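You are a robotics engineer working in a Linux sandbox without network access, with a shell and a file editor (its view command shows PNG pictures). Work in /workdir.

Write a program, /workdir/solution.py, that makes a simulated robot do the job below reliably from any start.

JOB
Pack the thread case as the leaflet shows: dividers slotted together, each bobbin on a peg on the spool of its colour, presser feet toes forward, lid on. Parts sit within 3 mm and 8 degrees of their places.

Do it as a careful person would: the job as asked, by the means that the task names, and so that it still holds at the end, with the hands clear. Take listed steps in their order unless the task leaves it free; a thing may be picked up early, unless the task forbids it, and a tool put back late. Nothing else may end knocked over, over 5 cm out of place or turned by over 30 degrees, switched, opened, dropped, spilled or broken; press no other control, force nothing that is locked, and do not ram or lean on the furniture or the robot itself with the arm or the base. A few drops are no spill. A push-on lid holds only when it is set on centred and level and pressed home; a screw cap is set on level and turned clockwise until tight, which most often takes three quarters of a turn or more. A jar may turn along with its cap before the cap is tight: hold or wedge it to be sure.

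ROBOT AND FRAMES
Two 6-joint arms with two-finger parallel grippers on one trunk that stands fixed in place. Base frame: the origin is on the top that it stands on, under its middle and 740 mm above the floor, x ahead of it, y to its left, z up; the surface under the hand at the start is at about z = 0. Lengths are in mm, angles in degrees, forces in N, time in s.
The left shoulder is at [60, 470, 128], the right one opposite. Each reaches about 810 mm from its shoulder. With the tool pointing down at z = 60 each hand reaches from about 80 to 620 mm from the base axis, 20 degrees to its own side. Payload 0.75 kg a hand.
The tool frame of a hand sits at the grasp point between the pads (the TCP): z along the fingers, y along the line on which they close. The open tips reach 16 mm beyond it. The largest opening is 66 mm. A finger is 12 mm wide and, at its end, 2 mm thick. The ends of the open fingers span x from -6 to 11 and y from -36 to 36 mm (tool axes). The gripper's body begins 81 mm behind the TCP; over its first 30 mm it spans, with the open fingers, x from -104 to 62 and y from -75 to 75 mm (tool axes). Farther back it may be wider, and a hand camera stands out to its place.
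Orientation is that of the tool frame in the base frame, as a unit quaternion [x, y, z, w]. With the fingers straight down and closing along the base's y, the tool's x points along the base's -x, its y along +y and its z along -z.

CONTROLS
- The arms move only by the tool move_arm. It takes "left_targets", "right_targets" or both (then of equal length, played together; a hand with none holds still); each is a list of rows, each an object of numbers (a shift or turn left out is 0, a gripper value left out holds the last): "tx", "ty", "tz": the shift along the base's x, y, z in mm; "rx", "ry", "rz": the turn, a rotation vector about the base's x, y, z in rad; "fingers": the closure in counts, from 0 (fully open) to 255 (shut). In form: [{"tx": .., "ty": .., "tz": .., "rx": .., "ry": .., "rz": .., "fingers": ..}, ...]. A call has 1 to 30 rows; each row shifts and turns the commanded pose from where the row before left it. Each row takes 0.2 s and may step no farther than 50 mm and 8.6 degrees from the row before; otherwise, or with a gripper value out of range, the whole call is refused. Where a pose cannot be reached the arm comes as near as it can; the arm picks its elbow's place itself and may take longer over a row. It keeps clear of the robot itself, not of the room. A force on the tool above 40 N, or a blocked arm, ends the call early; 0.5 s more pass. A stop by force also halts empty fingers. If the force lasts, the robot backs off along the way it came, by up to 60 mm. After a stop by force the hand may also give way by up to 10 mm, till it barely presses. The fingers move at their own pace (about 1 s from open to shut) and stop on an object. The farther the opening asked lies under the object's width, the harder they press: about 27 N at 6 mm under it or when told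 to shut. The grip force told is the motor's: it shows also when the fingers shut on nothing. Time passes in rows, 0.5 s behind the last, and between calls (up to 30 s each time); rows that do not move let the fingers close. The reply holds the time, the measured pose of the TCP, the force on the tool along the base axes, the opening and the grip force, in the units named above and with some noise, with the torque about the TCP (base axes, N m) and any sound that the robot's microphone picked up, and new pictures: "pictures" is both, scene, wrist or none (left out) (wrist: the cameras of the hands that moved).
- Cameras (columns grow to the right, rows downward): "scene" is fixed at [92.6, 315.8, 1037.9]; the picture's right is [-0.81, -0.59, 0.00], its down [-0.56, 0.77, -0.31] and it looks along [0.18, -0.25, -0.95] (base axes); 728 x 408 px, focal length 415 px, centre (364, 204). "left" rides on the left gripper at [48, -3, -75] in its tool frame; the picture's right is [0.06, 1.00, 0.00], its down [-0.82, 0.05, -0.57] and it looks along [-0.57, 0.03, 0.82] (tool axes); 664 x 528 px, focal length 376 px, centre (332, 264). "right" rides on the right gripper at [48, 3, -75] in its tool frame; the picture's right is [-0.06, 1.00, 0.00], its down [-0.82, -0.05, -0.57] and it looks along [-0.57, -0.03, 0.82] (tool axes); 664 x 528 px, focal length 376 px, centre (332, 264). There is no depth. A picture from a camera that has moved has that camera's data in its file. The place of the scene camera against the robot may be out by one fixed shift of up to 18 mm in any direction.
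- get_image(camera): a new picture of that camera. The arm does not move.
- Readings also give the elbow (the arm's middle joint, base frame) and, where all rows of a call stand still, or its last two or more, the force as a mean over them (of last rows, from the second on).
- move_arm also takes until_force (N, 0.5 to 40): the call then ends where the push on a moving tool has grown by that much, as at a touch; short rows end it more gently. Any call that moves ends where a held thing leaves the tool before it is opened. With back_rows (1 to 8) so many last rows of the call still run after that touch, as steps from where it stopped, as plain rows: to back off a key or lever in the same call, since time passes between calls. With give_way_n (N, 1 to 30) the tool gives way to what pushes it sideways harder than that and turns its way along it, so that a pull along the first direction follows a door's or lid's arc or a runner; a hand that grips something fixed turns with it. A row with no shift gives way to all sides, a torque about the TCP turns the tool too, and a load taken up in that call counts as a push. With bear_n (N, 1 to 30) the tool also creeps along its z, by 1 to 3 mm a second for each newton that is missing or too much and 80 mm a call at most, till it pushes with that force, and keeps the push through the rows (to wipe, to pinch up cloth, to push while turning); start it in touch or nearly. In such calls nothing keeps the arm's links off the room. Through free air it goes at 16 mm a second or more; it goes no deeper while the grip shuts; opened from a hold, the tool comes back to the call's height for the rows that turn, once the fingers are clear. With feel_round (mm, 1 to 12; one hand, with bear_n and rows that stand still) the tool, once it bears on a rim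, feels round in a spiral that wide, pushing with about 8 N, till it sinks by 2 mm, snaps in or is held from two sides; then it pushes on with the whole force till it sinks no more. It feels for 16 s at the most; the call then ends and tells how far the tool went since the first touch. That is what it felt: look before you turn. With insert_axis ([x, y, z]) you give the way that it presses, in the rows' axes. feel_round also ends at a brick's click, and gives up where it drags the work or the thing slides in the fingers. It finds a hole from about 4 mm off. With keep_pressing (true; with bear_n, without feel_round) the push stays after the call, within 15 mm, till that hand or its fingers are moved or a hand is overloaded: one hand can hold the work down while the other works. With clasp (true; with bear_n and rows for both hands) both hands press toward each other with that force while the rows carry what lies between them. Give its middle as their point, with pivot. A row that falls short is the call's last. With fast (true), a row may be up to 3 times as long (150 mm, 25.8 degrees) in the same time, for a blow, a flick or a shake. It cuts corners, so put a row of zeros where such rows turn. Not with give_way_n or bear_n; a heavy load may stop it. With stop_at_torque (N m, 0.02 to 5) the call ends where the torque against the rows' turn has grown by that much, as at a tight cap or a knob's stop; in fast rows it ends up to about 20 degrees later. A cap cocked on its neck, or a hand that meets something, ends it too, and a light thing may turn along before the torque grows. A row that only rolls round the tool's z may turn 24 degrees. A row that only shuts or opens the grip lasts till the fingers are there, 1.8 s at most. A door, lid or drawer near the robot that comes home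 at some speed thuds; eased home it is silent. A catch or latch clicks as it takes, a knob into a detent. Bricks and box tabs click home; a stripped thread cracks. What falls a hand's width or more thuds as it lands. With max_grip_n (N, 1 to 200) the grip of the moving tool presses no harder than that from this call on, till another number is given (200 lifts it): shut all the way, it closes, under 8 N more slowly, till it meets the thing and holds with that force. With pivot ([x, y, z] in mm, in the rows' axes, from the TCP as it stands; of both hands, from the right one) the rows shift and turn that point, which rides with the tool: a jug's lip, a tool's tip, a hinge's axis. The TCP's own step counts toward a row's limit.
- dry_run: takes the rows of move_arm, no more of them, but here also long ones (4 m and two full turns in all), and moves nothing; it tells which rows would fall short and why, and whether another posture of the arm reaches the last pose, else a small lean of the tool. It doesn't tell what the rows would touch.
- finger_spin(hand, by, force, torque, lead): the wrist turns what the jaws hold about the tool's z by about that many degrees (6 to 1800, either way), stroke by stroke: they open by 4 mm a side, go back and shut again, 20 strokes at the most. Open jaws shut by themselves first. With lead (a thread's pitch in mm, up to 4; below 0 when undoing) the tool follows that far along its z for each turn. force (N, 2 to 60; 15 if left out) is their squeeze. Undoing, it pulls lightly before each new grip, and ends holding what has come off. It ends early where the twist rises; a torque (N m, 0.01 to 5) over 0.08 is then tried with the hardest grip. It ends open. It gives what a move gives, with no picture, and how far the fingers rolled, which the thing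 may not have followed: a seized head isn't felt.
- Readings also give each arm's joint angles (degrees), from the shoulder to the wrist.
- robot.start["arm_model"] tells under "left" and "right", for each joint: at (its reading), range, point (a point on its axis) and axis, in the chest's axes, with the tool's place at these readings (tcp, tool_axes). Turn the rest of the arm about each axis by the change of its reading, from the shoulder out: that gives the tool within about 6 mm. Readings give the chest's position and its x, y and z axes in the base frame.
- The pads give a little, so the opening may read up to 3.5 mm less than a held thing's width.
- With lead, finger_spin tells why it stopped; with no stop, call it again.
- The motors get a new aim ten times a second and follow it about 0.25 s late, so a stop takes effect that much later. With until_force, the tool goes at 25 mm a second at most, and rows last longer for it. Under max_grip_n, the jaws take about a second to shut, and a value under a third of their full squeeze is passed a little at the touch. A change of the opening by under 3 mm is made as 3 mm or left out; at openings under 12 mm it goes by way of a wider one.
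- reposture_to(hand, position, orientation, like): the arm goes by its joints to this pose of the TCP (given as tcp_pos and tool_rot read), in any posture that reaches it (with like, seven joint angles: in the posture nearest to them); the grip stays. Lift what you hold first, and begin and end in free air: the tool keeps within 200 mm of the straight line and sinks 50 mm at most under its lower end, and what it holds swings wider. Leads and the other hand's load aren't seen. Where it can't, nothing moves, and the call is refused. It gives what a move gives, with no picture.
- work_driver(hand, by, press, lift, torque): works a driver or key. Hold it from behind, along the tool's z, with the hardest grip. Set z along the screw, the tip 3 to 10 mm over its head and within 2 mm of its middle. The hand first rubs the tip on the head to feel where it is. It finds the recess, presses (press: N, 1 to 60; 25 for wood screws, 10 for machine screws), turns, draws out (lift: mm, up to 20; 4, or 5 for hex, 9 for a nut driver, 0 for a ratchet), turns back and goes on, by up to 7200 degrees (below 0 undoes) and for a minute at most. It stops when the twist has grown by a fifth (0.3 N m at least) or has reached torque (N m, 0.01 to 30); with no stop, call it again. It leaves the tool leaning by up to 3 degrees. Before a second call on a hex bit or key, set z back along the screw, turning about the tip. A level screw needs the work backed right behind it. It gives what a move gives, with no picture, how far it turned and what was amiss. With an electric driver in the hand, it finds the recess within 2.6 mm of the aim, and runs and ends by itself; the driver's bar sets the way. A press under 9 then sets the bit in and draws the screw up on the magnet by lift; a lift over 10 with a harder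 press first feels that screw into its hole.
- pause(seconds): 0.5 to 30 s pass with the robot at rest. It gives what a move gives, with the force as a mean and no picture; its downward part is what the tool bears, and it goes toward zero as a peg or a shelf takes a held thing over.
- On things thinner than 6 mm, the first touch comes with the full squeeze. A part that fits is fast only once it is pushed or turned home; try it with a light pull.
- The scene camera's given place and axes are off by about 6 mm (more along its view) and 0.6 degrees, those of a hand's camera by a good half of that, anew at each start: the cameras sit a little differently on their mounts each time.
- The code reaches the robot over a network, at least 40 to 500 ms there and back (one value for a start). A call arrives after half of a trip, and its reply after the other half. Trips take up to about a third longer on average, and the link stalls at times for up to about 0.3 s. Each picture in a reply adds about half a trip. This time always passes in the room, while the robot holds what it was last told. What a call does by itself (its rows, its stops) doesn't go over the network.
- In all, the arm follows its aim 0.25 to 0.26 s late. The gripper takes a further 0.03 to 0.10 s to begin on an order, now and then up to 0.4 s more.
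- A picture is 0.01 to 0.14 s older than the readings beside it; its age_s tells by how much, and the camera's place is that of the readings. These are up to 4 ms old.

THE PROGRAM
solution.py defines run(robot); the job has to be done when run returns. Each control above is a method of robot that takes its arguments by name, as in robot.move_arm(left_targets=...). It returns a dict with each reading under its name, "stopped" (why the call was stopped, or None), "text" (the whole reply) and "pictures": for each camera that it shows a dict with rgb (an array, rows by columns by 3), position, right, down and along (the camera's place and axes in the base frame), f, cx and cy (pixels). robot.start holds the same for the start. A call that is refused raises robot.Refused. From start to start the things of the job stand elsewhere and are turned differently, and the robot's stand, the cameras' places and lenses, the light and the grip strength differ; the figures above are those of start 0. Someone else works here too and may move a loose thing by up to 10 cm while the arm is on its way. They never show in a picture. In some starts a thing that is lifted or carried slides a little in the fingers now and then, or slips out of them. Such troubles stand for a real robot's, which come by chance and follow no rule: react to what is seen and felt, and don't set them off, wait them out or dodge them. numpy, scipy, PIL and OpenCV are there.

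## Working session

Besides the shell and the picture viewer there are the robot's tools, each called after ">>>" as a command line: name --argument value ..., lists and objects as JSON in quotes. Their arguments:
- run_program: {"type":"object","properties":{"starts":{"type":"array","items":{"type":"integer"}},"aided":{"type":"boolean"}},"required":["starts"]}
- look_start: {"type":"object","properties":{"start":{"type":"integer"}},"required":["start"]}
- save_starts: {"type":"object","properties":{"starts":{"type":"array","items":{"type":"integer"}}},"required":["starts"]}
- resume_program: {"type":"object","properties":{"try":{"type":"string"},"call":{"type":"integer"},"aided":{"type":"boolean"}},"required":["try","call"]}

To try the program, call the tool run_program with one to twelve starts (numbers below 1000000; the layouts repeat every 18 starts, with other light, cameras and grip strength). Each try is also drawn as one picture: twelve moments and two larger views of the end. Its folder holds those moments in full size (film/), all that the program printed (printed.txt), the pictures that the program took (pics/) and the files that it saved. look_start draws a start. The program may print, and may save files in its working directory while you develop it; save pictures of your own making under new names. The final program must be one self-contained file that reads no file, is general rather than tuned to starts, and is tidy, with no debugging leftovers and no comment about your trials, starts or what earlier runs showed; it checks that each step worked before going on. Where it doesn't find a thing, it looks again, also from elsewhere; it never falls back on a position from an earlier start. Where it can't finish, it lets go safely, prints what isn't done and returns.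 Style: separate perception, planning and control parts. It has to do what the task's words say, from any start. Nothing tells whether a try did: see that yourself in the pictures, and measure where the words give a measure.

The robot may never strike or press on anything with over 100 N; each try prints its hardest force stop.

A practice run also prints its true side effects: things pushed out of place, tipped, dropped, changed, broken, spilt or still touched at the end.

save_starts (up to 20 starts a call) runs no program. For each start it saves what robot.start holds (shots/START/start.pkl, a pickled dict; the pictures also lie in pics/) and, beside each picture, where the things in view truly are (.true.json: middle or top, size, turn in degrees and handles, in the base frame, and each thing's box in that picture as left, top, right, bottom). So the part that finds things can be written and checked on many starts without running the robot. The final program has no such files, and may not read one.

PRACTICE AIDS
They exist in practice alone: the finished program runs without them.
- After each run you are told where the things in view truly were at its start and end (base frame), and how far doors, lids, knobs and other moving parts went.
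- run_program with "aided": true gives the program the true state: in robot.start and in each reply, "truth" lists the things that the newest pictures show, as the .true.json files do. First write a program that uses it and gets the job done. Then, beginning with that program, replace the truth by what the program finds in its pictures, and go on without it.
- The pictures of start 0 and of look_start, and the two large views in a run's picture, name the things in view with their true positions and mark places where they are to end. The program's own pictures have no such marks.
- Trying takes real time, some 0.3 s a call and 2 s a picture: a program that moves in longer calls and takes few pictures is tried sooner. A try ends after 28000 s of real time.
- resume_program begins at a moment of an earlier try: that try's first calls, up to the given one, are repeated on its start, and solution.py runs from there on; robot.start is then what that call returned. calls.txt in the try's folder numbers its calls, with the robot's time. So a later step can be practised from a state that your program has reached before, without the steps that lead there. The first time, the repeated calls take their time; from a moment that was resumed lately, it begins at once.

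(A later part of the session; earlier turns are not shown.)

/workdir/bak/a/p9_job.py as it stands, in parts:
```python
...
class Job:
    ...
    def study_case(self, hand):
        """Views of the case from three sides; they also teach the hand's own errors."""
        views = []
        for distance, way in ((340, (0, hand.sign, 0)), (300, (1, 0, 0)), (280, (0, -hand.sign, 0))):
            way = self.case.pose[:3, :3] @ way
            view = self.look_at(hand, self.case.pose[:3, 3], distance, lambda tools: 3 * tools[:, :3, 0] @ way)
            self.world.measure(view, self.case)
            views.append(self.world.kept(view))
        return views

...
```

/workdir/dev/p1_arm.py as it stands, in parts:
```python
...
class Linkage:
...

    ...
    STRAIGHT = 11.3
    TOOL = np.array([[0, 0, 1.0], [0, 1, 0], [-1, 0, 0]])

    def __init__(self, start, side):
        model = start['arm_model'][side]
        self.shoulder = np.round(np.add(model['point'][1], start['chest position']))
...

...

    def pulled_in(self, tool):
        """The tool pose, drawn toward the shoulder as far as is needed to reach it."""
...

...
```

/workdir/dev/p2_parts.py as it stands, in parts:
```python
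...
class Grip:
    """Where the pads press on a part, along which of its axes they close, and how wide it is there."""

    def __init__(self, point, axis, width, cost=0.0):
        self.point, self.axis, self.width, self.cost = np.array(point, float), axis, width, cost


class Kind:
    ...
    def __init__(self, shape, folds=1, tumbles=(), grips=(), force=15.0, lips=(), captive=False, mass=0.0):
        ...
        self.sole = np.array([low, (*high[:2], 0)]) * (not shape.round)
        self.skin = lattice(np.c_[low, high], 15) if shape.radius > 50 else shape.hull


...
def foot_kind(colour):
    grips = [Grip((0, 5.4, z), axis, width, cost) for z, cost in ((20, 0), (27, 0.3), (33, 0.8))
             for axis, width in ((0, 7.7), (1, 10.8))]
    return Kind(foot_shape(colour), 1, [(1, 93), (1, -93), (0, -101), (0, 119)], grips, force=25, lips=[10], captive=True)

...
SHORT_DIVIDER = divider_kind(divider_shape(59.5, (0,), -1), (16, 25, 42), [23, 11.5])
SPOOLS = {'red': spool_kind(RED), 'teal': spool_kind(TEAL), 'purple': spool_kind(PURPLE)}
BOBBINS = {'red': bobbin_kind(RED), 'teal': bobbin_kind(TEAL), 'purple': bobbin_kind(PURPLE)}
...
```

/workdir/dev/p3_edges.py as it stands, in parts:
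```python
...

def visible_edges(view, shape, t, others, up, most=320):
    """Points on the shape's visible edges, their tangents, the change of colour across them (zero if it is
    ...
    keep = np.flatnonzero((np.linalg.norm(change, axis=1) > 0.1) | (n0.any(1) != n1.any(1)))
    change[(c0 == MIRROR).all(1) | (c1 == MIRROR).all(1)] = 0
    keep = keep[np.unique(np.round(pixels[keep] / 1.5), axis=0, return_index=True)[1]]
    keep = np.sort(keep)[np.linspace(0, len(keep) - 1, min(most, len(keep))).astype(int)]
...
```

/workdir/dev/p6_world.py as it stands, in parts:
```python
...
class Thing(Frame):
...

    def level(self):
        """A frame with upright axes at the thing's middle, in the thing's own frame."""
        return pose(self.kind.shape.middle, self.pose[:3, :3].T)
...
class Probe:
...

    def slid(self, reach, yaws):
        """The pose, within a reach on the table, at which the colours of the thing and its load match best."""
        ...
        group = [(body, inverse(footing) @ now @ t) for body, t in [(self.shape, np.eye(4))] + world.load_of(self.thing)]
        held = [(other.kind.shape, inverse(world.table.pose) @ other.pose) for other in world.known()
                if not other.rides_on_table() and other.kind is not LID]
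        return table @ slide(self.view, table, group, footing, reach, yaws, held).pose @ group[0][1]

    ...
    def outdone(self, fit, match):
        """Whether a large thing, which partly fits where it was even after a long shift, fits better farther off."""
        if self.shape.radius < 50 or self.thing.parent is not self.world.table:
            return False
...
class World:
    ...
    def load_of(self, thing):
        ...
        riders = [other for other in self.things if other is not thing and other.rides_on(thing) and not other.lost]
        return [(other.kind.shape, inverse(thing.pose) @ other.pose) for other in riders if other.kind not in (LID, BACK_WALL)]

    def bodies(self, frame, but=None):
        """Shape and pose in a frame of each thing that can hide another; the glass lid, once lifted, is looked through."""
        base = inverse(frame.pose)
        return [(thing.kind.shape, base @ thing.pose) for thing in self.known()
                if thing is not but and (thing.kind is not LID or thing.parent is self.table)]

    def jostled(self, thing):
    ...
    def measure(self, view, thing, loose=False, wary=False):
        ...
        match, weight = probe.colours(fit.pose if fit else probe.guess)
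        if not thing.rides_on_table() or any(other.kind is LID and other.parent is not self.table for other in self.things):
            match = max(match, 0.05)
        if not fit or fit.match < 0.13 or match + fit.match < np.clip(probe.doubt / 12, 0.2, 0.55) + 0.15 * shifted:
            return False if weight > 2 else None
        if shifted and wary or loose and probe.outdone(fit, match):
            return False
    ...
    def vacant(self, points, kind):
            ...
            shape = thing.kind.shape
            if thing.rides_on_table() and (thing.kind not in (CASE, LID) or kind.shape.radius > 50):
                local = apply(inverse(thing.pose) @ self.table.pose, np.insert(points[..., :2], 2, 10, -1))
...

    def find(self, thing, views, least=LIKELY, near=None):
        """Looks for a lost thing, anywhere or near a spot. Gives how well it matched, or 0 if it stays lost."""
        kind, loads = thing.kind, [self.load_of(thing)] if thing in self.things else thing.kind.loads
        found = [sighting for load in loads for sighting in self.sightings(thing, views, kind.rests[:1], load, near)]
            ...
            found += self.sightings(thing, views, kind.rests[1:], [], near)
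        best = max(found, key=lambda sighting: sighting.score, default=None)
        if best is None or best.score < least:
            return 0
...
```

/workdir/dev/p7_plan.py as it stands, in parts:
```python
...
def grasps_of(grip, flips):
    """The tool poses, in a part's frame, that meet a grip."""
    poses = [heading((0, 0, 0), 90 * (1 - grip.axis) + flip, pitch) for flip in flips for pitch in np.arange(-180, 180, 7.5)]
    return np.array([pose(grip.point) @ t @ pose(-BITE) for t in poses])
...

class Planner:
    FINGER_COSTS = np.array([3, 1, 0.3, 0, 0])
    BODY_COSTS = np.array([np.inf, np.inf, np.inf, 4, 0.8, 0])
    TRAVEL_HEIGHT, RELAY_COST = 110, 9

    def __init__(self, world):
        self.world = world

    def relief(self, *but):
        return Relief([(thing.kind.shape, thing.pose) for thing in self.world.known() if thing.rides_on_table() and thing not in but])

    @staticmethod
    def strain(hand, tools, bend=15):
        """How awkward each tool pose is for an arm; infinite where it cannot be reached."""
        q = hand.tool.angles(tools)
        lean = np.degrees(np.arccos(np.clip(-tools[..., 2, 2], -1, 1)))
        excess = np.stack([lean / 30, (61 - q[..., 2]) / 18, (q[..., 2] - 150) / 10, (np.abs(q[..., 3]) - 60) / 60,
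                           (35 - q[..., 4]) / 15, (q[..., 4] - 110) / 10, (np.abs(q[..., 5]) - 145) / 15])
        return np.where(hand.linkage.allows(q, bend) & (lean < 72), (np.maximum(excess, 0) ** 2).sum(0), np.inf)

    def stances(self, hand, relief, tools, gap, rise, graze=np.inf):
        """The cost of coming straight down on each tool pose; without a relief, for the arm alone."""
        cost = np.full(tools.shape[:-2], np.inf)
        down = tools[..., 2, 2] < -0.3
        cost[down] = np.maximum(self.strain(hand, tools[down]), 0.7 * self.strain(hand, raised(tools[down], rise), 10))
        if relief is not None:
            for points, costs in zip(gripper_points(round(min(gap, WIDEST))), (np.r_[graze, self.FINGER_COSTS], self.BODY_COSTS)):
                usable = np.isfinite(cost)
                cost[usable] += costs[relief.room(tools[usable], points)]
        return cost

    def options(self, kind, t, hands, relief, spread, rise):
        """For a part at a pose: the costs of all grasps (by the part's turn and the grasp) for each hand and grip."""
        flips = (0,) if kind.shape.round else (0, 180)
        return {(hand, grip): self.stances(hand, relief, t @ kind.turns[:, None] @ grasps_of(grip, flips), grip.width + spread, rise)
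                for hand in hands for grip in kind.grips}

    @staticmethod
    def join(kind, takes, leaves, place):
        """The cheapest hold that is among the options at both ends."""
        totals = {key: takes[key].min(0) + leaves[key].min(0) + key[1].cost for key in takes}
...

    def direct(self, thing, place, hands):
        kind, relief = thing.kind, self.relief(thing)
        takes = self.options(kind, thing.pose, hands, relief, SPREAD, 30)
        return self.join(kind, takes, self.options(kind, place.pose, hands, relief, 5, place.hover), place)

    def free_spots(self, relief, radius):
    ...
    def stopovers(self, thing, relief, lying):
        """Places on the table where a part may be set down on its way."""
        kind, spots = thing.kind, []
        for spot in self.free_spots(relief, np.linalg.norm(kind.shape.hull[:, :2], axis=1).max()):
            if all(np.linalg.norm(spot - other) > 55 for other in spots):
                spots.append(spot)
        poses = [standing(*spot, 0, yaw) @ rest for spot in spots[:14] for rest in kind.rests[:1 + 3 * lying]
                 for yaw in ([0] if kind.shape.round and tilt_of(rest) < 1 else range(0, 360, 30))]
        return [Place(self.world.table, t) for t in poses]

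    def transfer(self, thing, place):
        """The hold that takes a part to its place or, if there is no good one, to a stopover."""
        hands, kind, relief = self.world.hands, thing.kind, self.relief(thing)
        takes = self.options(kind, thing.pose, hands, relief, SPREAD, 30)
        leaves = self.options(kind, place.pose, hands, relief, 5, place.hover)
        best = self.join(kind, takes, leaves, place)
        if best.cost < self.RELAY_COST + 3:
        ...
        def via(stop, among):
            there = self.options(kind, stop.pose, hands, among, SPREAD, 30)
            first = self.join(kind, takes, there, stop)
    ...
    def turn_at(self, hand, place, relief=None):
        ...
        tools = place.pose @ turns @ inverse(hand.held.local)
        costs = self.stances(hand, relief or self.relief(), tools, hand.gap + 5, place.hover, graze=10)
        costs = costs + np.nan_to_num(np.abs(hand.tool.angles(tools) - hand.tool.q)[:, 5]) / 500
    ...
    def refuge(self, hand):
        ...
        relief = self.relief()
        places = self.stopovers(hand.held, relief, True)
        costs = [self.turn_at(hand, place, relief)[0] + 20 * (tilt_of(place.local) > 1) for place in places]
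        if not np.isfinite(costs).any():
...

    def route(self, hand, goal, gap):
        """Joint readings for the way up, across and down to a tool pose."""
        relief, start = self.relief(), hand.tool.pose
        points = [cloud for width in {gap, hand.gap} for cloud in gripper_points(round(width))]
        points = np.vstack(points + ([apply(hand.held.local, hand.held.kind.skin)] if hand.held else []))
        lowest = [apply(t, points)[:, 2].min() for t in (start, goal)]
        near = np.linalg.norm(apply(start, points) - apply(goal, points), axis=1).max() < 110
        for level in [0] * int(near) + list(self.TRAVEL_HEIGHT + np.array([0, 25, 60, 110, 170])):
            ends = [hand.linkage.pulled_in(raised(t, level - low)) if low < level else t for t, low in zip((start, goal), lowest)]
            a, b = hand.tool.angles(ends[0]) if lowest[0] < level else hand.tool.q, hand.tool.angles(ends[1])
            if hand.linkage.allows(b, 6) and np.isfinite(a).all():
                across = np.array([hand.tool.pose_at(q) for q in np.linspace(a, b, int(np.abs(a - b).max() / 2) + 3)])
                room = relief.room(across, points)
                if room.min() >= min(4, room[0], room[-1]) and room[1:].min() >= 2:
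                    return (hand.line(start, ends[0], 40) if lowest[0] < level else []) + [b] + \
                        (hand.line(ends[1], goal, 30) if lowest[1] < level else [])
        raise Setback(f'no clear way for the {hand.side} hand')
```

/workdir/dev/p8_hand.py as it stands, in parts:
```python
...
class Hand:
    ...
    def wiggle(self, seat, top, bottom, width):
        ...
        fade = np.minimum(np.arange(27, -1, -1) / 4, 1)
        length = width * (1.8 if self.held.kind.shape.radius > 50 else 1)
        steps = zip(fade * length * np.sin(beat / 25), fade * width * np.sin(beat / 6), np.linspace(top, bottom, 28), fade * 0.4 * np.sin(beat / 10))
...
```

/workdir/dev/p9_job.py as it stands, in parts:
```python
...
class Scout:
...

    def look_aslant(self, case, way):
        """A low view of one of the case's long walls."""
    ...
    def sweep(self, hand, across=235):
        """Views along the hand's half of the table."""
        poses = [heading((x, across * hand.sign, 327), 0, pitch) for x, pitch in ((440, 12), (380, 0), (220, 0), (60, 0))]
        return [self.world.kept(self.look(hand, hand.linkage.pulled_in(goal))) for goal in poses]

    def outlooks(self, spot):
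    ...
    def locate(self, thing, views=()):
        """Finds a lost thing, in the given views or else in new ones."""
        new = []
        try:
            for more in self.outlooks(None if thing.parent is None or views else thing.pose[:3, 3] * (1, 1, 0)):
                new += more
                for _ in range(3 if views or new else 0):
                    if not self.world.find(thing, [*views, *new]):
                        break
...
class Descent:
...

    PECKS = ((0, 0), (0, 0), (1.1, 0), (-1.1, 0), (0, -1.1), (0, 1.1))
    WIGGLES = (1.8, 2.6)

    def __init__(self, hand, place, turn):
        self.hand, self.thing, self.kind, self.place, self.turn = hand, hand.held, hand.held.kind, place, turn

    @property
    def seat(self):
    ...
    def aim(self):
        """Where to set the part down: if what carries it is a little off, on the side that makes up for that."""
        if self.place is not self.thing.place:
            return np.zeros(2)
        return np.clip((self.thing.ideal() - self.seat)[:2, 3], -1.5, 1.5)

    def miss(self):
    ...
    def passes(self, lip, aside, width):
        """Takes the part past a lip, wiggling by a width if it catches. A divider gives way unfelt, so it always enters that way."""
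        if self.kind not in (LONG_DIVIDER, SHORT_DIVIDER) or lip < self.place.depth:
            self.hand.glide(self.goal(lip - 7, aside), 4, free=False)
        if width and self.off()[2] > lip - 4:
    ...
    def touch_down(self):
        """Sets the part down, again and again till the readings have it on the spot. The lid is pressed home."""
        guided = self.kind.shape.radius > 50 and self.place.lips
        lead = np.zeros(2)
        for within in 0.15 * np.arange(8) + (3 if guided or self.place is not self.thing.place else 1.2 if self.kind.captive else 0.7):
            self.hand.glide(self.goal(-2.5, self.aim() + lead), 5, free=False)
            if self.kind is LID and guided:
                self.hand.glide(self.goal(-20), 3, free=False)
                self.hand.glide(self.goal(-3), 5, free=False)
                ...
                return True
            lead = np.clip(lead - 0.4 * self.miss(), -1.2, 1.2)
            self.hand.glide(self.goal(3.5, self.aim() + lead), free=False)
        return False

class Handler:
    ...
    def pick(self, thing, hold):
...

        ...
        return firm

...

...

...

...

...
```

```bash
cd /workdir/dev && python - <<'EOF'
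from ed import sub
# ---- p1: guard
sub('p1_arm.py','''    TOOL = np.array([[0, 0, 1.0], [0, 1, 0], [-1, 0, 0]])
''','''    TOOL = np.array([[0, 0, 1.0], [0, 1, 0], [-1, 0, 0]])
    BALLS = np.array([(3, 31, 4, 30), (3, -31, 4, 30), (-2, 38, -44, 46), (-2, -38, -44, 46),
                      (-2, 54, -85, 44), (-2, -54, -85, 44), (57, 0, -78, 20), (0, 0, -170, 55)])
''')
sub('p1_arm.py','''    def pulled_in(self, tool):''','''    def base_room(self, q):
        """How far the gripper, taken as some generous balls, is from the arm's base. The robot lets it come no nearer than 0."""
        x, y, z = (apply(self.tool(q), self.BALLS[:, :3]) - self.shoulder * (1, 1, 0)).T
        return (np.hypot(np.maximum(np.hypot(x, y) - 96, 0), np.maximum(z - 75, 0)) - self.BALLS[:, 3]).min()

    def pulled_in(self, tool):''')
# ---- p2: grips
sub('p2_parts.py','''    """Where the pads press on a part, along which of its axes they close, and how wide it is there."""

    def __init__(self, point, axis, width, cost=0.0):
        self.point, self.axis, self.width, self.cost = np.array(point, float), axis, width, cost
''','''    """Where the pads press on a part, by what yaw from its y axis they close, and how wide it is there.

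    A grip across corners is not square: it will do to move the part on the table, but not to fit it.
    """

    def __init__(self, point, yaw, width, cost=0.0):
        self.point, self.yaw, self.width, self.cost = np.array(point, float), yaw, width, cost
        self.square = yaw % 90 == 0
''')
import re
s=open('p2_parts.py').read()
s=re.sub(r'(Grip\(\([^()]*\)), ([01]), ',lambda m:m.group(1)+', '+('0' if m.group(2)=='1' else '90')+', ',s)
open('p2_parts.py','w').write(s)
sub('p2_parts.py','''    grips = [Grip((0, 5.4, z), axis, width, cost) for z, cost in ((20, 0), (27, 0.3), (33, 0.8))
             for axis, width in ((0, 7.7), (1, 10.8))]
''','''    grips = [Grip((0, 5.4, z), yaw, width, cost) for z, cost in ((20, 0), (27, 0.3), (33, 0.8))
             for yaw, width in ((90, 7.7), (0, 10.8))] + [Grip((0, 5.4, 20), yaw, 13.1, 4) for yaw in (-45, 45)]
''')
sub('p2_parts.py','''SPOOLS = {''','''DIVIDERS = LONG_DIVIDER, SHORT_DIVIDER
SPOOLS = {''')
sub('x_rec.py','h.grip.axis','h.grip.yaw')
# ---- p3: glare
sub('p3_edges.py','''    change[(c0 == MIRROR).all(1) | (c1 == MIRROR).all(1)] = 0
''','''    change[may_glare(c0, n0, seen) | may_glare(c1, n1, seen)] = 0
''')
sub('p3_edges.py','''def visible_edges(''','''def may_glare(colour, normal, rays):
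    """Which surfaces need not show their own colour: a mirror, and gold that faces the camera."""
    return (colour == MIRROR).all(1) | (colour == GOLD).all(1) & ((normal * unit(rays)).sum(1) < -0.9)


def visible_edges(''')
# ---- p6
sub('p6_world.py','''    def level(self):
''','''    def cover(self):
        """What of the thing hides others. The glass of the lid, once that has been lifted, is looked through."""
        return self.kind.mark if self.handled else self.kind.shape

    def level(self):
''')
sub('p6_world.py','''        held = [(other.kind.shape, inverse(world.table.pose) @ other.pose) for other in world.known()
                if not other.rides_on_table() and other.kind is not LID]
''','''        held = [(other.cover(), inverse(world.table.pose) @ other.pose) for other in world.known() if not other.rides_on_table()]
''')
sub('p6_world.py','''        """Shape and pose in a frame of each thing that can hide another; the glass lid, once lifted, is looked through."""
        base = inverse(frame.pose)
        return [(thing.kind.shape, base @ thing.pose) for thing in self.known()
                if thing is not but and (thing.kind is not LID or thing.parent is self.table)]
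''','''        """Shape and pose in a frame of each thing that can hide another."""
        base = inverse(frame.pose)
        return [(thing.cover(), base @ thing.pose) for thing in self.known() if thing is not but]
''')
sub('p6_world.py','''        return [(other.kind.shape, inverse(thing.pose) @ other.pose) for other in riders if other.kind not in (LID, BACK_WALL)]
''','''        return [(other.cover(), inverse(thing.pose) @ other.pose) for other in riders if other is not self.wall]
''')
sub('p6_world.py','''    def slid(self, reach, yaws):''','''    def off_colour(self):
        """Whether the thing may look quite unlike itself: in the fingers' shadow, behind the glass, or as gold in a glare."""
        return not self.thing.rides_on_table() or any(other.kind is LID and other.handled for other in self.world.things) \\
            or self.thing.kind is FEET['gold'] and unit(self.guess[:3, 3]) @ self.up < -0.9

    def slid(self, reach, yaws):''')
sub('p6_world.py','''        if not thing.rides_on_table() or any(other.kind is LID and other.parent is not self.table for other in self.things):
            match = max(match, 0.05)
        if not fit or fit.match < 0.13 or match + fit.match < np.clip(probe.doubt / 12, 0.2, 0.55) + 0.15 * shifted:
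            return False if weight > 2 else None
''','''        if probe.off_colour():
            match = max(match, 0.05)
        least = np.clip(probe.doubt / 12, 0.2, 0.55) + (0.15 if shifted else -0.2 * thing.seated())
        if not fit or fit.match < 0.13 or match + fit.match < least:
            return False if weight > (6 if thing.seated() else 2) else None
''')
sub('p6_world.py','''    def find(self, thing, views, least=LIKELY, near=None):
        """Looks for a lost thing, anywhere or near a spot. Gives how well it matched, or 0 if it stays lost."""
''','''    def find(self, thing, views, least=LIKELY, near=None, last_seen=None):
        """Looks for a lost thing, anywhere or only near a spot. Gives how well it matched, or 0 if it stays lost.

        Far from where it was last seen, it has to match better.
        """
''')
sub('p6_world.py','''        best = max(found, key=lambda sighting: sighting.score, default=None)
''','''        for sighting in found if last_seen is not None else []:
            sighting.score -= np.clip((np.linalg.norm(sighting.pose[:3, 3] - last_seen) - 130) / 600, 0, 0.25)
        best = max(found, key=lambda sighting: sighting.score, default=None)
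''')
# ---- p7
sub('p7_plan.py','90 * (1 - grip.axis) + flip','grip.yaw + flip')
s=open('p7_plan.py').read()
a=s.index('class Planner:'); b=s.index('    @staticmethod\n    def join')
s=s[:a]+'''class Planner:
    FINGER_COSTS = np.array([(np.inf, 3, 1, 0.3, 0, 0), (10, 3, 1, 0.3, 0, 0)])
    BODY_COSTS = np.array([(np.inf, np.inf, np.inf, 4, 0.8, 0), (np.inf, np.inf, 12, 4, 0.8, 0)])
    TRAVEL_HEIGHT, RELAY_COST = 110, 9

    def __init__(self, world):
        self.world, self.shunned = world, []

    def relief(self, *but):
        return Relief([(thing.kind.shape, thing.pose) for thing in self.world.known() if thing.rides_on_table() and thing not in but])

    @contextlib.contextmanager
    def trial(self, tool):
        """Shuns a tool pose from now on, unless what is done there goes without a setback."""
        self.shunned.append(tool)
        yield
        self.shunned.pop()

    @staticmethod
    def strain(hand, tools, bend):
        """How awkward each tool pose is for an arm; infinite where it cannot be reached with the elbow bent by so much."""
        q = hand.tool.angles(tools)
        lean = np.degrees(np.arccos(np.clip(-tools[:, 2, 2], -1, 1)))
        reached, room = hand.linkage.allows(q, bend) & (lean < 72), np.full(len(q), np.inf)
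        near = reached & (np.linalg.norm(tools[:, :2, 3] - hand.linkage.shoulder[:2], axis=1) < 230)
        room[near] = [hand.linkage.base_room(angles) for angles in q[near]]
        excess = np.stack([lean / 30, (61 - q[:, 2]) / 18, (q[:, 2] - 150) / 10, (np.abs(q[:, 3]) - 60) / 60,
                           (35 - q[:, 4]) / 15, (q[:, 4] - 110) / 10, (np.abs(q[:, 5]) - 145) / 15, (18 - room) / 6])
        return np.where(reached, (np.maximum(excess, 0) ** 2).sum(0), np.inf)

    def stances(self, hand, relief, tools, gap, rise, leeway=0):
        """The cost of coming straight down on each tool pose; without a relief, for the arm alone.

        A plan is made with no leeway, so that it can be carried out with a leeway of 1.
        """
        cost = np.full(tools.shape[:-2], np.inf)
        down = tools[..., 2, 2] < -0.3
        cost[down] = np.maximum(self.strain(hand, tools[down], 15 - 5 * leeway),
                                0.7 * self.strain(hand, raised(tools[down], rise), 11 - 5 * leeway))
        for failed in self.shunned:
            cost += 3 * np.exp(-(((tools - failed) * (2, 2, 2, 0.04)) ** 2).sum((-1, -2)))
        if relief is not None:
            for points, costs in zip(gripper_points(round(min(gap, WIDEST))), (self.FINGER_COSTS, self.BODY_COSTS)):
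                usable = np.isfinite(cost)
                cost[usable] += costs[leeway, relief.room(tools[usable], points)]
        return cost

    def options(self, kind, t, relief, spread=SPREAD, rise=30):
        """For a part at a pose: the costs of all grasps (by the part's turn and the grasp) for each hand and grip."""
        flips = (0,) if kind.shape.round else (0, 180)
        return {(hand, grip): self.stances(hand, relief, t @ kind.turns[:, None] @ grasps_of(grip, flips), grip.width + spread, rise)
                for hand in self.world.hands for grip in kind.grips}

    def options_at(self, kind, place, relief):
        """The same for fitting a part into its place."""
        options = self.options(kind, place.pose, relief, 5, place.hover)
        return {(hand, grip): costs + (0 if grip.square else np.inf) for (hand, grip), costs in options.items()}

'''+s[b:]
open('p7_plan.py','w').write(s)
sub('p7_plan.py','''    def direct(self, thing, place, hands):
        kind, relief = thing.kind, self.relief(thing)
        takes = self.options(kind, thing.pose, hands, relief, SPREAD, 30)
        return self.join(kind, takes, self.options(kind, place.pose, hands, relief, 5, place.hover), place)
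''','''    def direct(self, thing, place):
        kind, relief = thing.kind, self.relief(thing)
        return self.join(kind, self.options(kind, thing.pose, relief), self.options_at(kind, place, relief), place)
''')
sub('p7_plan.py','''        kind, spots = thing.kind, []
        for spot in self.free_spots(relief, np.linalg.norm(kind.shape.hull[:, :2], axis=1).max()):
            if all(np.linalg.norm(spot - other) > 55 for other in spots):
                spots.append(spot)
        poses = [standing(*spot, 0, yaw) @ rest for spot in spots[:14] for rest in kind.rests[:1 + 3 * lying]
                 for yaw in ([0] if kind.shape.round and tilt_of(rest) < 1 else range(0, 360, 30))]
        return [Place(self.world.table, t) for t in poses]
''','''        kind, outline, spots, places = thing.kind, thing.kind.shape.hull[:, :2], [], []
        rests = [standing(0, 0, 0, yaw) @ rest for rest in kind.rests[:1 + 3 * lying]
                 for yaw in ([0] if kind.shape.round and tilt_of(rest) < 1 else range(0, 360, 30))]
        for spot in self.free_spots(relief, np.clip(40, outline.max(0).min(), np.linalg.norm(outline, axis=1).max())):
            if len(spots) < 14 and all(np.linalg.norm(spot - other) > 55 for other in spots):
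                poses = standing(*spot) @ rests
                poses = poses[relief.room(raised(poses, 10), kind.skin) >= 4]
                places += [Place(self.world.table, t) for t in poses]
                spots += [spot] * bool(len(poses))
        return places
''')
sub('p7_plan.py','''        hands, kind, relief = self.world.hands, thing.kind, self.relief(thing)
        takes = self.options(kind, thing.pose, hands, relief, SPREAD, 30)
        leaves = self.options(kind, place.pose, hands, relief, 5, place.hover)
''','''        kind, relief = thing.kind, self.relief(thing)
        takes, leaves = self.options(kind, thing.pose, relief), self.options_at(kind, place, relief)
''')
sub('p7_plan.py','self.options(kind, stop.pose, hands, among, SPREAD, 30)','self.options(kind, stop.pose, among)')
sub('p7_plan.py','place.hover, graze=10)','place.hover, leeway=1)')
sub('p7_plan.py','''        places = self.stopovers(hand.held, relief, True)
''','''        places = self.stopovers(hand.held, relief, hand.held.kind not in DIVIDERS)
''')
s=open('p7_plan.py').read()
a=s.index('    def route(')
s=s[:a]+'''    def route(self, hand, goal, gap):
        """Joint readings for the way up, across and down to a tool pose. If need be, the way across bends out ahead or back."""
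        relief, start = self.relief(), hand.tool.pose
        points = [cloud for width in {gap, hand.gap} for cloud in gripper_points(round(width))]
        points = np.vstack(points + ([apply(hand.held.local, hand.held.kind.skin)] if hand.held else []))
        lowest = [apply(t, points)[:, 2].min() for t in (start, goal)]
        near = np.linalg.norm(apply(start, points) - apply(goal, points), axis=1).max() < 110
        levels = [0] * int(near) + list(self.TRAVEL_HEIGHT + np.array([0, 25, 60, 110, 170]))
        for detour, level in itertools.product((0, 90, 180, -80), levels):
            ends = [hand.linkage.pulled_in(raised(t, level - low)) if low < level else t for t, low in zip((start, goal), lowest)]
            corners = [hand.tool.angles(ends[0]) if lowest[0] < level else hand.tool.q, hand.tool.angles(ends[1])]
            if detour:
                middle = pose((detour, 0, 0)) @ hand.tool.pose_at(np.mean(corners, 0))
                corners.insert(1, hand.tool.angles(hand.linkage.pulled_in(middle)))
            if np.isfinite(corners).all() and hand.linkage.allows(np.array(corners[1:]), 6).all():
                across = [q for a, b in zip(corners, corners[1:]) for q in np.linspace(a, b, int(np.abs(a - b).max() / 2) + 3)]
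                room = relief.room(np.array([hand.tool.pose_at(q) for q in across]), points)
                if room.min() >= min(4, room[0], room[-1]) and room[1:].min() >= 2:
                    return (hand.line(start, ends[0], 40) if lowest[0] < level else []) + corners[1:] + \\
                        (hand.line(ends[1], goal, 30) if lowest[1] < level else [])
        raise Setback(f'no clear way for the {hand.side} hand')
'''
open('p7_plan.py','w').write(s)
EOF
grep -n "Grip(" p2_parts.py | cut -c1-170
```

```text
130:    grips = [Grip((s * x, 0, 14), 0, 4, x / 40) for x in offsets for s in ((-1, 1) if x else (1,))]
135:    return Kind(spool_shape(colour), 1, [(1, 90), (1, 180)], [Grip((0, 0, 38), 0, 43.5), Grip((0, 0, 46), 0, 43.5, 0.6)])
139:    grips = [Grip((0, 0, 4), 0, 25), Grip((0, 0, 6.5), 0, 25, 0.5)]
144:    grips = [Grip((0, 5.4, z), yaw, width, cost) for z, cost in ((20, 0), (27, 0.3), (33, 0.8))
145:             for yaw, width in ((90, 7.7), (0, 10.8))] + [Grip((0, 5.4, 20), yaw, 13.1, 4) for yaw in (-45, 45)]
163:PEG = Kind(peg_shape(), 1, [(1, 66), (1, 90), (1, 120)], [Grip((0, 0, 23.7), 0, 21)], force=20, lips=[16], captive=True)
164:OIL = Kind(oil_shape(), 1, [(1, 90)], [Grip((0, 0, 35), 0, 42), Grip((0, 0, 41), 0, 42, 0.6)], force=10)
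165:TIN = Kind(tin_shape(), 1, [(1, 90), (1, 180)], [Grip((0, 0, 32), 0, 46), Grip((0, 0, 39), 0, 46, 0.6)])
167:             [Grip((0, 0, 31), 0, 46), Grip((0, 0, 31), 90, 59, 0.4), Grip((0, 0, 34), 90, 59, 0.8)], force=20, lips=[23])
169:LID = Kind(Shape([((-107.8, 107.8), (-68.6, 68.6), (0, 73), GLASS), HANDLE]), 2, (), [Grip((0, 0, 83), 0, 16)], force=27, lips=[7.5], mass=0.55)
```

```bash
cd /workdir/dev && python - <<'EOF'
from ed import sub
f='p9_job.py'
sub(f,'''        poses = [heading((x, across * hand.sign, 327), 0, pitch) for x, pitch in ((440, 12), (380, 0), (220, 0), (60, 0))]
        return [self.world.kept(self.look(hand, hand.linkage.pulled_in(goal))) for goal in poses]
''','''        views = []
        for x, pitch in ((440, 12), (380, 0), (220, 0), (60, 0)):
            with contextlib.suppress(Setback):
                goal = hand.linkage.pulled_in(heading((x, across * hand.sign, 327), 0, pitch))
                views.append(self.world.kept(self.look(hand, goal)))
        return views
''')
sub(f,'''        new = []
        try:
            for more in self.outlooks(None if thing.parent is None or views else thing.pose[:3, 3] * (1, 1, 0)):
''','''        new, spot = [], None if thing.parent is None or views else thing.pose[:3, 3] * (1, 1, thing.parent is not self.world.table)
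        try:
            for more in self.outlooks(spot):
''')
sub(f,'self.world.find(thing, [*views, *new]):','self.world.find(thing, [*views, *new], last_seen=spot):')
sub(f,'''    PECKS = ((0, 0), (0, 0), (1.1, 0), (-1.1, 0), (0, -1.1), (0, 1.1))
''','''    PECKS = ((0, 0), (0, 0), (1.1, 0), (-1.1, 0), (0, -1.1), (0, 1.1),
             (1.5, 1.5), (-1.5, -1.5), (1.5, -1.5), (-1.5, 1.5), (2.3, 0), (-2.3, 0), (0, -2.3), (0, 2.3))
''')
sub(f,'''        """Takes the part past a lip, wiggling by a width if it catches. A divider gives way unfelt, so it always enters that way."""
        if self.kind not in (LONG_DIVIDER, SHORT_DIVIDER) or lip < self.place.depth:
''','''        """Takes the part past a lip, wiggling by a width if it catches. A long part tilts unfelt, so it always enters that way."""
        if not self.kind.long or lip < self.place.depth:
''')
sub(f,'''        guided = self.kind.shape.radius > 50 and self.place.lips
        lead = np.zeros(2)
        for within in 0.15 * np.arange(8) + (3 if guided or self.place is not self.thing.place else 1.2 if self.kind.captive else 0.7):
            self.hand.glide(self.goal(-2.5, self.aim() + lead), 5, free=False)
            if self.kind is LID and guided:
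''','''        lead, ground = np.zeros(2), 0
        for within in 0.15 * np.arange(8) + (3 if self.kind.long or not self.final else 1.2 if self.kind.captive else 0.7):
            self.hand.glide(self.goal(ground - 2.5, self.aim() + lead), 5, free=False)
            if self.kind is LID and self.final:
''')
sub(f,'''            lead = np.clip(lead - 0.4 * self.miss(), -1.2, 1.2)
            self.hand.glide(self.goal(3.5, self.aim() + lead), free=False)
''','''            lead, ground = np.clip(lead - 0.4 * self.miss(), -1.2, 1.2), max(self.off()[2], 0)
            self.hand.glide(self.goal(ground + 3.5, self.aim() + lead), free=False)
''')
sub(f,'''        self.hand, self.thing, self.kind, self.place, self.turn = hand, hand.held, hand.held.kind, place, turn
''','''        self.hand, self.thing, self.kind, self.place, self.turn = hand, hand.held, hand.held.kind, place, turn
        self.final = place is self.thing.place
''')
sub(f,'''        if self.place is not self.thing.place:
            return np.zeros(2)
        return np.clip((self.thing.ideal() - self.seat)[:2, 3], -1.5, 1.5)
''','''        return np.clip((self.thing.ideal() - self.seat)[:2, 3], -1.5, 1.5) * self.final
''')
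sub(f,'''        self.watch(self.scout.look(hand, self.planner.lookout(hand, thing.pose @ grasp)), thing)
        hand.glide(self.clear_above(thing, grasp), 25, gap=opening, picture=True)
        self.watch(self.world.hand_view(hand), thing)
        hand.glide(thing.pose @ grasp)
        hand.settle(thing.pose @ grasp, BITE[None], 1.2, 0.8 if thing.kind.shape.radius < 25 else 0.4)
        hand.shut(thing.kind.force)
        if not width - 4.5 < hand.gap < width + 2.5 or hand.gap < 0.8:
            hand.open(opening)
            raise Setback(f'the fingers did not close well on the {thing.name}')
''','''        with self.planner.trial(thing.pose @ grasp):
            self.watch(self.scout.look(hand, self.planner.lookout(hand, thing.pose @ grasp)), thing)
            hand.glide(self.clear_above(thing, grasp), 25, gap=opening, picture=True)
            self.watch(self.world.hand_view(hand), thing)
            hand.glide(thing.pose @ grasp)
            hand.settle(thing.pose @ grasp, BITE[None], 1.2, 0.8 if thing.kind.shape.radius < 25 else 0.4)
            hand.shut(thing.kind.force)
            if not width - 4.5 < hand.gap < width + 2.5 or hand.gap < 0.8:
                hand.open(opening)
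                raise Setback(f'the fingers did not close well on the {thing.name}')
''')
sub(f,'landmark.kind in (LONG_DIVIDER, SHORT_DIVIDER)','landmark.kind in DIVIDERS')
s=open(f).read()
a=s.index('    def watch_both('); b=s.index('    def recover(')
s=s[:a]+'''    def watch_both(self, view, hand, place, wary):
        """Measures the held part and its place in one picture. False if the part seems to have slid in the fingers.

        A divider is seen edge on, which tells too little to judge that.
        """
        edge_on = hand.held.kind in DIVIDERS
        seen = self.world.measure(view, hand.held, loose=wary and not edge_on, wary=True)
        self.watch_place(view, place)
        return edge_on or seen is not False

    def approach(self, hand, place):
        """Brings the held part close over its place, in the turn that suits the hand."""
        thing = hand.held
        for wary in (True, False):
            cost, turn = self.planner.turn_at(hand, place)
            if not np.isfinite(cost):
                raise Setback(f'the {thing.name} cannot be set down as it is held')
            descent = Descent(hand, place, turn)
            if all(self.watch_both(self.scout.look(hand, descent.goal(height), straight), hand, place, wary)
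                   for height, straight in ((place.hover, False), (place.depth + 9, True))):
                return descent
            if wary:
                aside = hand.linkage.pulled_in(descent.goal(place.hover + 35) @ pose((0, 30, 0)))
                self.world.measure(self.scout.look(hand, aside), thing, loose=True)
        if descent.final:
            raise Setback(f'the {thing.name} does not sit in the fingers as it should')
        return descent

    def lower(self, descent, wary):
        """Lets the held part down into its place, and makes sure by feel and by sight that it is there."""
        hand, thing, place = descent.hand, descent.thing, descent.place
        entered = descent.enter()
        for within in (4,) if thing.kind.captive else (1.0, 1.3, 1.8):
            home = entered and descent.touch_down()
            self.world.jostled(thing)
            if place.lips:
                self.world.jostled(place.parent)
            if home and thing.kind.long or not descent.final:
                return
            if not home:
                break
            hand.snap()
            if not self.watch_both(self.world.hand_view(hand), hand, place, wary) and wary:
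                break
            if np.linalg.norm(descent.miss()) < within:
                return
        hand.glide(raised(hand.tool.pose, place.depth + 8 - descent.off()[2]), free=False)
        raise Setback(f'the {thing.name} does not go home')

    def put(self, hand, place, wary=True):
        thing = hand.held
        descent = self.approach(hand, place)
        with self.planner.trial(descent.goal(0)):
            self.lower(descent, wary)
        grasp, opening = inverse(thing.local), self.planner.opening(hand)
        self.world.set_down(thing, place.parent, place.local @ descent.turn)
        hand.open(opening)
        hand.glide(raised(hand.tool.pose, (self.clear_above(thing, grasp) - hand.tool.pose)[2, 3]), 8)
        if thing.kind is LID and descent.final:
            return self.check_lid(thing)
        view = self.scout.look(hand, self.planner.lookout(hand, thing.pose @ grasp))
        self.watch_place(view, place)
        self.check(view, thing)

    def check_lid(self, lid):
        """Measures from two sides how the lid lies on the case."""
        self.world.belief.loosen(lid, *lid.slack())
        for view in self.scout.two_sides(lid.parent, 330):
            self.watch(view, lid)

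    def level(self, hand):
        """Presses a held divider on the table, which squares it up in case it has swung in the fingers."""
        thing, place = hand.held, self.planner.refuge(hand)
        descent = self.approach(hand, place)
        hand.glide(descent.goal(-12), 4, free=False)
        hand.glide(descent.goal(descent.off()[2] - 2), free=False)
        grasp = inverse(thing.local)
        self.world.set_down(thing, place.parent, place.local @ descent.turn)
        self.world.take_up(hand, thing, grasp)
        self.world.belief.loosen(thing, (3, 0, 0, 0, 0, 0))
        hand.snap()
        self.world.measure(self.world.hand_view(hand), thing)
        hand.glide(raised(hand.tool.pose, 30), 8, free=False)

'''+s[b:]
open(f,'w').write(s)
sub(f,'''    def look_aslant(''','''    def two_sides(self, case, distance):
        for way in ((0.5, -0.85, 0), (-0.85, 0.5, 0)):
            yield self.look_from(case, way, distance)

    def look_aslant(''')
sub(f,'''        for way in ((0.5, -0.85, 0), (-0.85, 0.5, 0)):
            view = self.scout.look_from(self.case, way, 260)
''','''        for view in self.scout.two_sides(self.case, 260):
''')
sub(f,'''        turn = tilt_of(off) if shape.round''','''        if thing is self.lid:
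            return apply(off - np.eye(4), shape.hull)[:, 2].max() < 3.5 and np.linalg.norm(off[:2, 3]) < 4
        turn = tilt_of(off) if shape.round''')
sub(f,'0.25 * (thing in (*self.cans, self.lid))','0.25 * (thing in self.cans)')
sub(f,'''        elif attempt % 3 == 2 and thing not in self.dividers:
            place = self.planner.refuge(hand)
''','''        elif attempt % 2 == 1 and thing in self.dividers:
            self.handler.level(hand)
        elif attempt % 3 == 2 and thing not in self.dividers:
            place = self.planner.refuge(hand)
''')
sub(f,'self.planner.direct(thing, place, self.hands)','self.planner.direct(thing, place)')
sub('p2_parts.py','''        self.skin = lattice(np.c_[low, high], 15) if shape.radius > 50 else shape.hull
''','''        self.long = shape.radius > 50
        self.skin = lattice(np.c_[low, high], 15) if self.long else shape.hull
''')
sub('p8_hand.py','self.held.kind.shape.radius > 50','self.held.kind.long')
sub('p6_world.py','if self.shape.radius < 50 or self.thing.parent','if not self.thing.kind.long or self.thing.parent')
sub('p6_world.py','or kind.shape.radius > 50)','or kind.long)')
# dev: truth of the lid at the end
sub('x_rec.py','''def run(robot):
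    global REC''','''def _lid_truth(J):
    if not REC.last.get('truth') or not J.lid.seated(): return
    T={}
    for shift in (0,1,-1,1.3,-1.3,1.6,-1.6):
        with contextlib.suppress(Setback):
            way=J.case.pose[:3,0]
            J.scout.look_at(apply(J.case.pose,(160*shift,0,60)),230,lambda t:20*np.abs(t[:,:3,0]@way)+20*np.abs(t[:,:3,2]@way))
            T.update({t['name']:t for t in REC.last.get('truth') or []})
        if len(T)>=17: break
    c=T['thread case']; _log('TRUTH',{k:{a:b for a,b in t.items() if a!='name' and 'box' not in a} for k,t in T.items() if 'lid' in k or 'tin' in k or 'case' in k or 'oil' in k})
_wrap(Job,'wind_up',None,_lid_truth)
_wrap(Handler,'level',lambda H,r,b,h:_log('LEVEL',_f(step_of(inverse(b)@h.held.local))),lambda H,h:h.held.local)
def run(robot):
    global REC''')
EOF
python lay.py; python build.py x_rec; cat par.sh; grep -n "flags\|def \|class " sim.py | head -60
```

```text
{0: 28, 1: 28, 2: 28, 3: 28, 4: 28, 5: 28, 6: 28, 7: 28, 8: 28, 9: 28, 10: 28, 11: 28, 12: 28, 13: 28, 14: 28, 15: 28, 16: 28, 17: 28}
2517 lines
#!/bin/bash
# par.sh script a b : runs script with two argument lists in parallel
export OMP_NUM_THREADS=1 OPENBLAS_NUM_THREADS=1
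python $1 $2 > /tmp/o1 2>&1 &
python $1 $3 > /tmp/o2 2>&1; wait; cat /tmp/o1 /tmp/o2
1:# sim.py LAYOUT[:seed[:flags]],...   offline run of ../solution.py (dev build). flags: d drops, s slides, m moved things, r random layout, q quick survey
6:def pieces(sh):
9:def inside(sh,P,m):
14:class O:
15:    def __init__(s,n,t): s.name,s.kind,s.t,s.on=n,K[n],t,None
16:class Player:
18:    def __init__(s,lay,seed,fl):
31:    def by(s,n): return [o for o in s.T if o.name.endswith(n)]
32:    def note(s,t):
34:    def set(s,o,t):
38:    def rides(s,a,o): return a is o or bool(a.on) and s.rides(a.on,o)
39:    def shove(s,o,far,turn,t0=None):
44:    def tool(s,h): return h.L.tool(h.q+h.err)@pose((3,0,0))
45:    def render(s,cam,p,h=None):
63:    def reply(s,cam=None,stopped=None,text=''):
69:    def pause(s,seconds): return s.reply()
70:    def get_image(s,camera): return s.reply(camera)
71:    def reposture_to(s,hand,position,orientation,like): s.H[hand].cmd=pose(position,Rotation.from_quat(orientation).as_matrix()); return s.reply()
72:    def support(s,o,t):
80:    def release(s,h):
88:    def move_arm(s,left_targets=None,right_targets=None,pictures='none',**k):
124:        def pr(*x): S['_log']('!!',*x); out.append('%d %s'%(S['REC'].n,' '.join(map(str,x))))
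```

```bash
cd /workdir/dev && cat > t.py <<'EOF'
from sh import *
import time
for run,key in (('020_start68','gold'),('020_start62','foot block'),('020_start67','lid')):
    n=[int(l.split()[0]) for l in open(f'/workdir/runs/{run}/log.txt') if 'BRING '+key in l][0]
    J=ck(run,n); J.planner.shunned=[]
    th=[t for t in J.contents+[J.lid] if t.name.startswith(key)][0]
    spot={'gold':(J.block,standing(-19,0,28.3)),'foot block':(J.case,standing(0,-28.5,FLOOR)),'lid':(J.case,standing(0,0,LEDGE))}[key]
    pl=Place(*spot,th.kind.lips,105); th.place=pl
    for i in range(4):
        t0=time.time(); h=J.planner.transfer(th,pl); tool=th.pose@h.grasp
        print(run,h.hand.side,'%.1f'%h.cost,h.grip.point,h.grip.yaw,'lean %.0f'%(180-tilt_of(tool)),'room %.0f'%h.hand.linkage.base_room(h.hand.tool.angles(tool)),getattr(h.place.parent,'name','table'),f1(h.place.pose[:3,3]),'%.1fs'%(time.time()-t0))
        J.planner.shunned.append(tool)
EOF
python t.py; ./par.sh sim.py 14,8 3:1:s,11
```

```text
020_start68 right 14.3 [ 0.   5.4 20. ] -45 lean 23 room 15 table [70 -170 0.7] 8.9s
020_start68 right 17.3 [ 0.   5.4 20. ] -45 lean 23 room 15 table [70 -170 0.7] 8.7s
020_start68 right 19.2 [ 0.   5.4 20. ] -45 lean 45 room 17 table [70 -170 0.7] 7.4s
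020_start68 right 21.1 [ 0.   5.4 20. ] -45 lean 23 room 15 table [70 -170 0.7] 4.9s
020_start62 right 8.4 [ 0.  0. 34.] 90 lean 45 room 8 case [264.6 -3.0 8.5] 0.3s
020_start62 right 10.2 [ 0.  0. 34.] 90 lean 45 room 6 case [264.6 -3.0 8.5] 0.2s
020_start62 right 11.4 [ 0.  0. 34.] 90 lean 45 room 8 case [264.6 -3.0 8.5] 0.3s
020_start62 right 10.3 [ 0.  0. 31.] 0 lean 15 room 45 table [130 10 0.6] 5.1s
020_start67 right 9.2 [ 0.  0. 83.] 0 lean 0 room 343 table [130 -80 0.4] 0.9s
020_start67 right 11.2 [ 0.  0. 83.] 0 lean 22 room 307 table [130 -80 0.4] 0.7s
020_start67 right 12.4 [ 0.  0. 83.] 0 lean 8 room 357 table [130 -80 0.4] 0.5s
020_start67 right 13.5 [ 0.  0. 83.] 0 lean 60 room 211 case [274.6 53.3 22.4] 0.5s
Still running in the background as job /tmp/bash_jobs.1000/3d6cb515ef3c (pid 5821).
```

```bash
tail -n +13 /tmp/bash_jobs.1000/3d6cb515ef3c/stdout | cut -c1-330
```

```text
14 OK 369c 406s 368 The thread case is packed.
8 OK 372c 393s 201 HIT peg; 371 The thread case is packed.
3:1:s OK 351c 378s 194 HIT peg; 350 The thread case is packed.
11 OK 343c 395s 188 HIT peg; 342 The thread case is packed.
```

```bash
cd /workdir/dev && ./lg sim_11 180 192; grep -n "HIT" sim.py | cut -c1-260; grep -c HIT ../runs/sim_5/log.txt ../runs/sim_7_1_s/log.txt ../runs/sim_13_2_dm/log.txt
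```

```text
180 m bobbin strip .96 .96 w7 [.2 .2 .4 -.3 -.1 .1]
180 m red bobbin .92 .96 w40 [.1 0 .2 .5 -.3 0]
181 settle 0 [-.2 .4 -.7]
183 g miss [-.3 .3 -.4] F [0 0 0]
183 picked gap 21.6 [.3 .3 .7 .1 -.1 0]
184 m red bobbin .86 .95 w28 [0 .2 0 .6 -.2 0]
184 m case .88 .98 w1 [-.4 -.2 -.9 .1 0 -.1]
184 m red spool .84 .86 w14 [-.3 0 -.2 0 .1 .1]
184 m peg .86 .93 w14 [0 0 0 0 0 0]
185 m red bobbin .89 .95 w28 [0 0 0 .1 0 0]
185 m case .91 .91 w2 [.1 -.1 .1 0 0 0]
185 m red spool .77 .88 w13 [-.1 0 -.1 0 0 0]
185 m peg .86 .87 w2 [0 0 0 0 0 0]
186 settle 0 [.1 0 1.0] [.1 0 1.0]
187 g miss [-1.6 -.5 .5] F [0 0 0]
187 SIM HIT peg
188 g miss [-1.9 -.5 2.9] F [0 0 0]
189 g miss [-.3 .3 -.7] F [0 0 0]
190 g miss [-1.4 -.1 2.5] F [0 0 0]
191 m red bobbin .84 .88 w26 [0 0 .1 .1 -.1 0]
191 m case .89 .94 w2 [0 -.3 .1 0 0 -.1]
191 m red spool .73 .90 w11 [.2 -.2 .1 -.1 -.1 0]
191 m peg .83 .67 w1 [0 0 0 0 0 0]
191 opening +14
114:            if P[:,2].min()<-1: s.note('HIT table')
116:                if not s.rides(o,h.held) and inside(o.kind.shape,apply(inverse(o.t),P),1): s.note('HIT '+o.name)
117:                if h.held and not s.rides(o,h.held) and inside(o.kind.shape,apply(inverse(o.t)@h.held.t,h.held.kind.shape.hull),2.5) and o is not s.support(h.held,h.held.t)[0]: s.note('LOAD HIT '+o.name)
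../runs/sim_5/log.txt:0
../runs/sim_7_1_s/log.txt:0
../runs/sim_13_2_dm/log.txt:0
```

```bash
cd /workdir && mkdir -p bak/e && cp dev/p?_*.py dev/x_rec.py bak/e/
```

```text
(no output)
```

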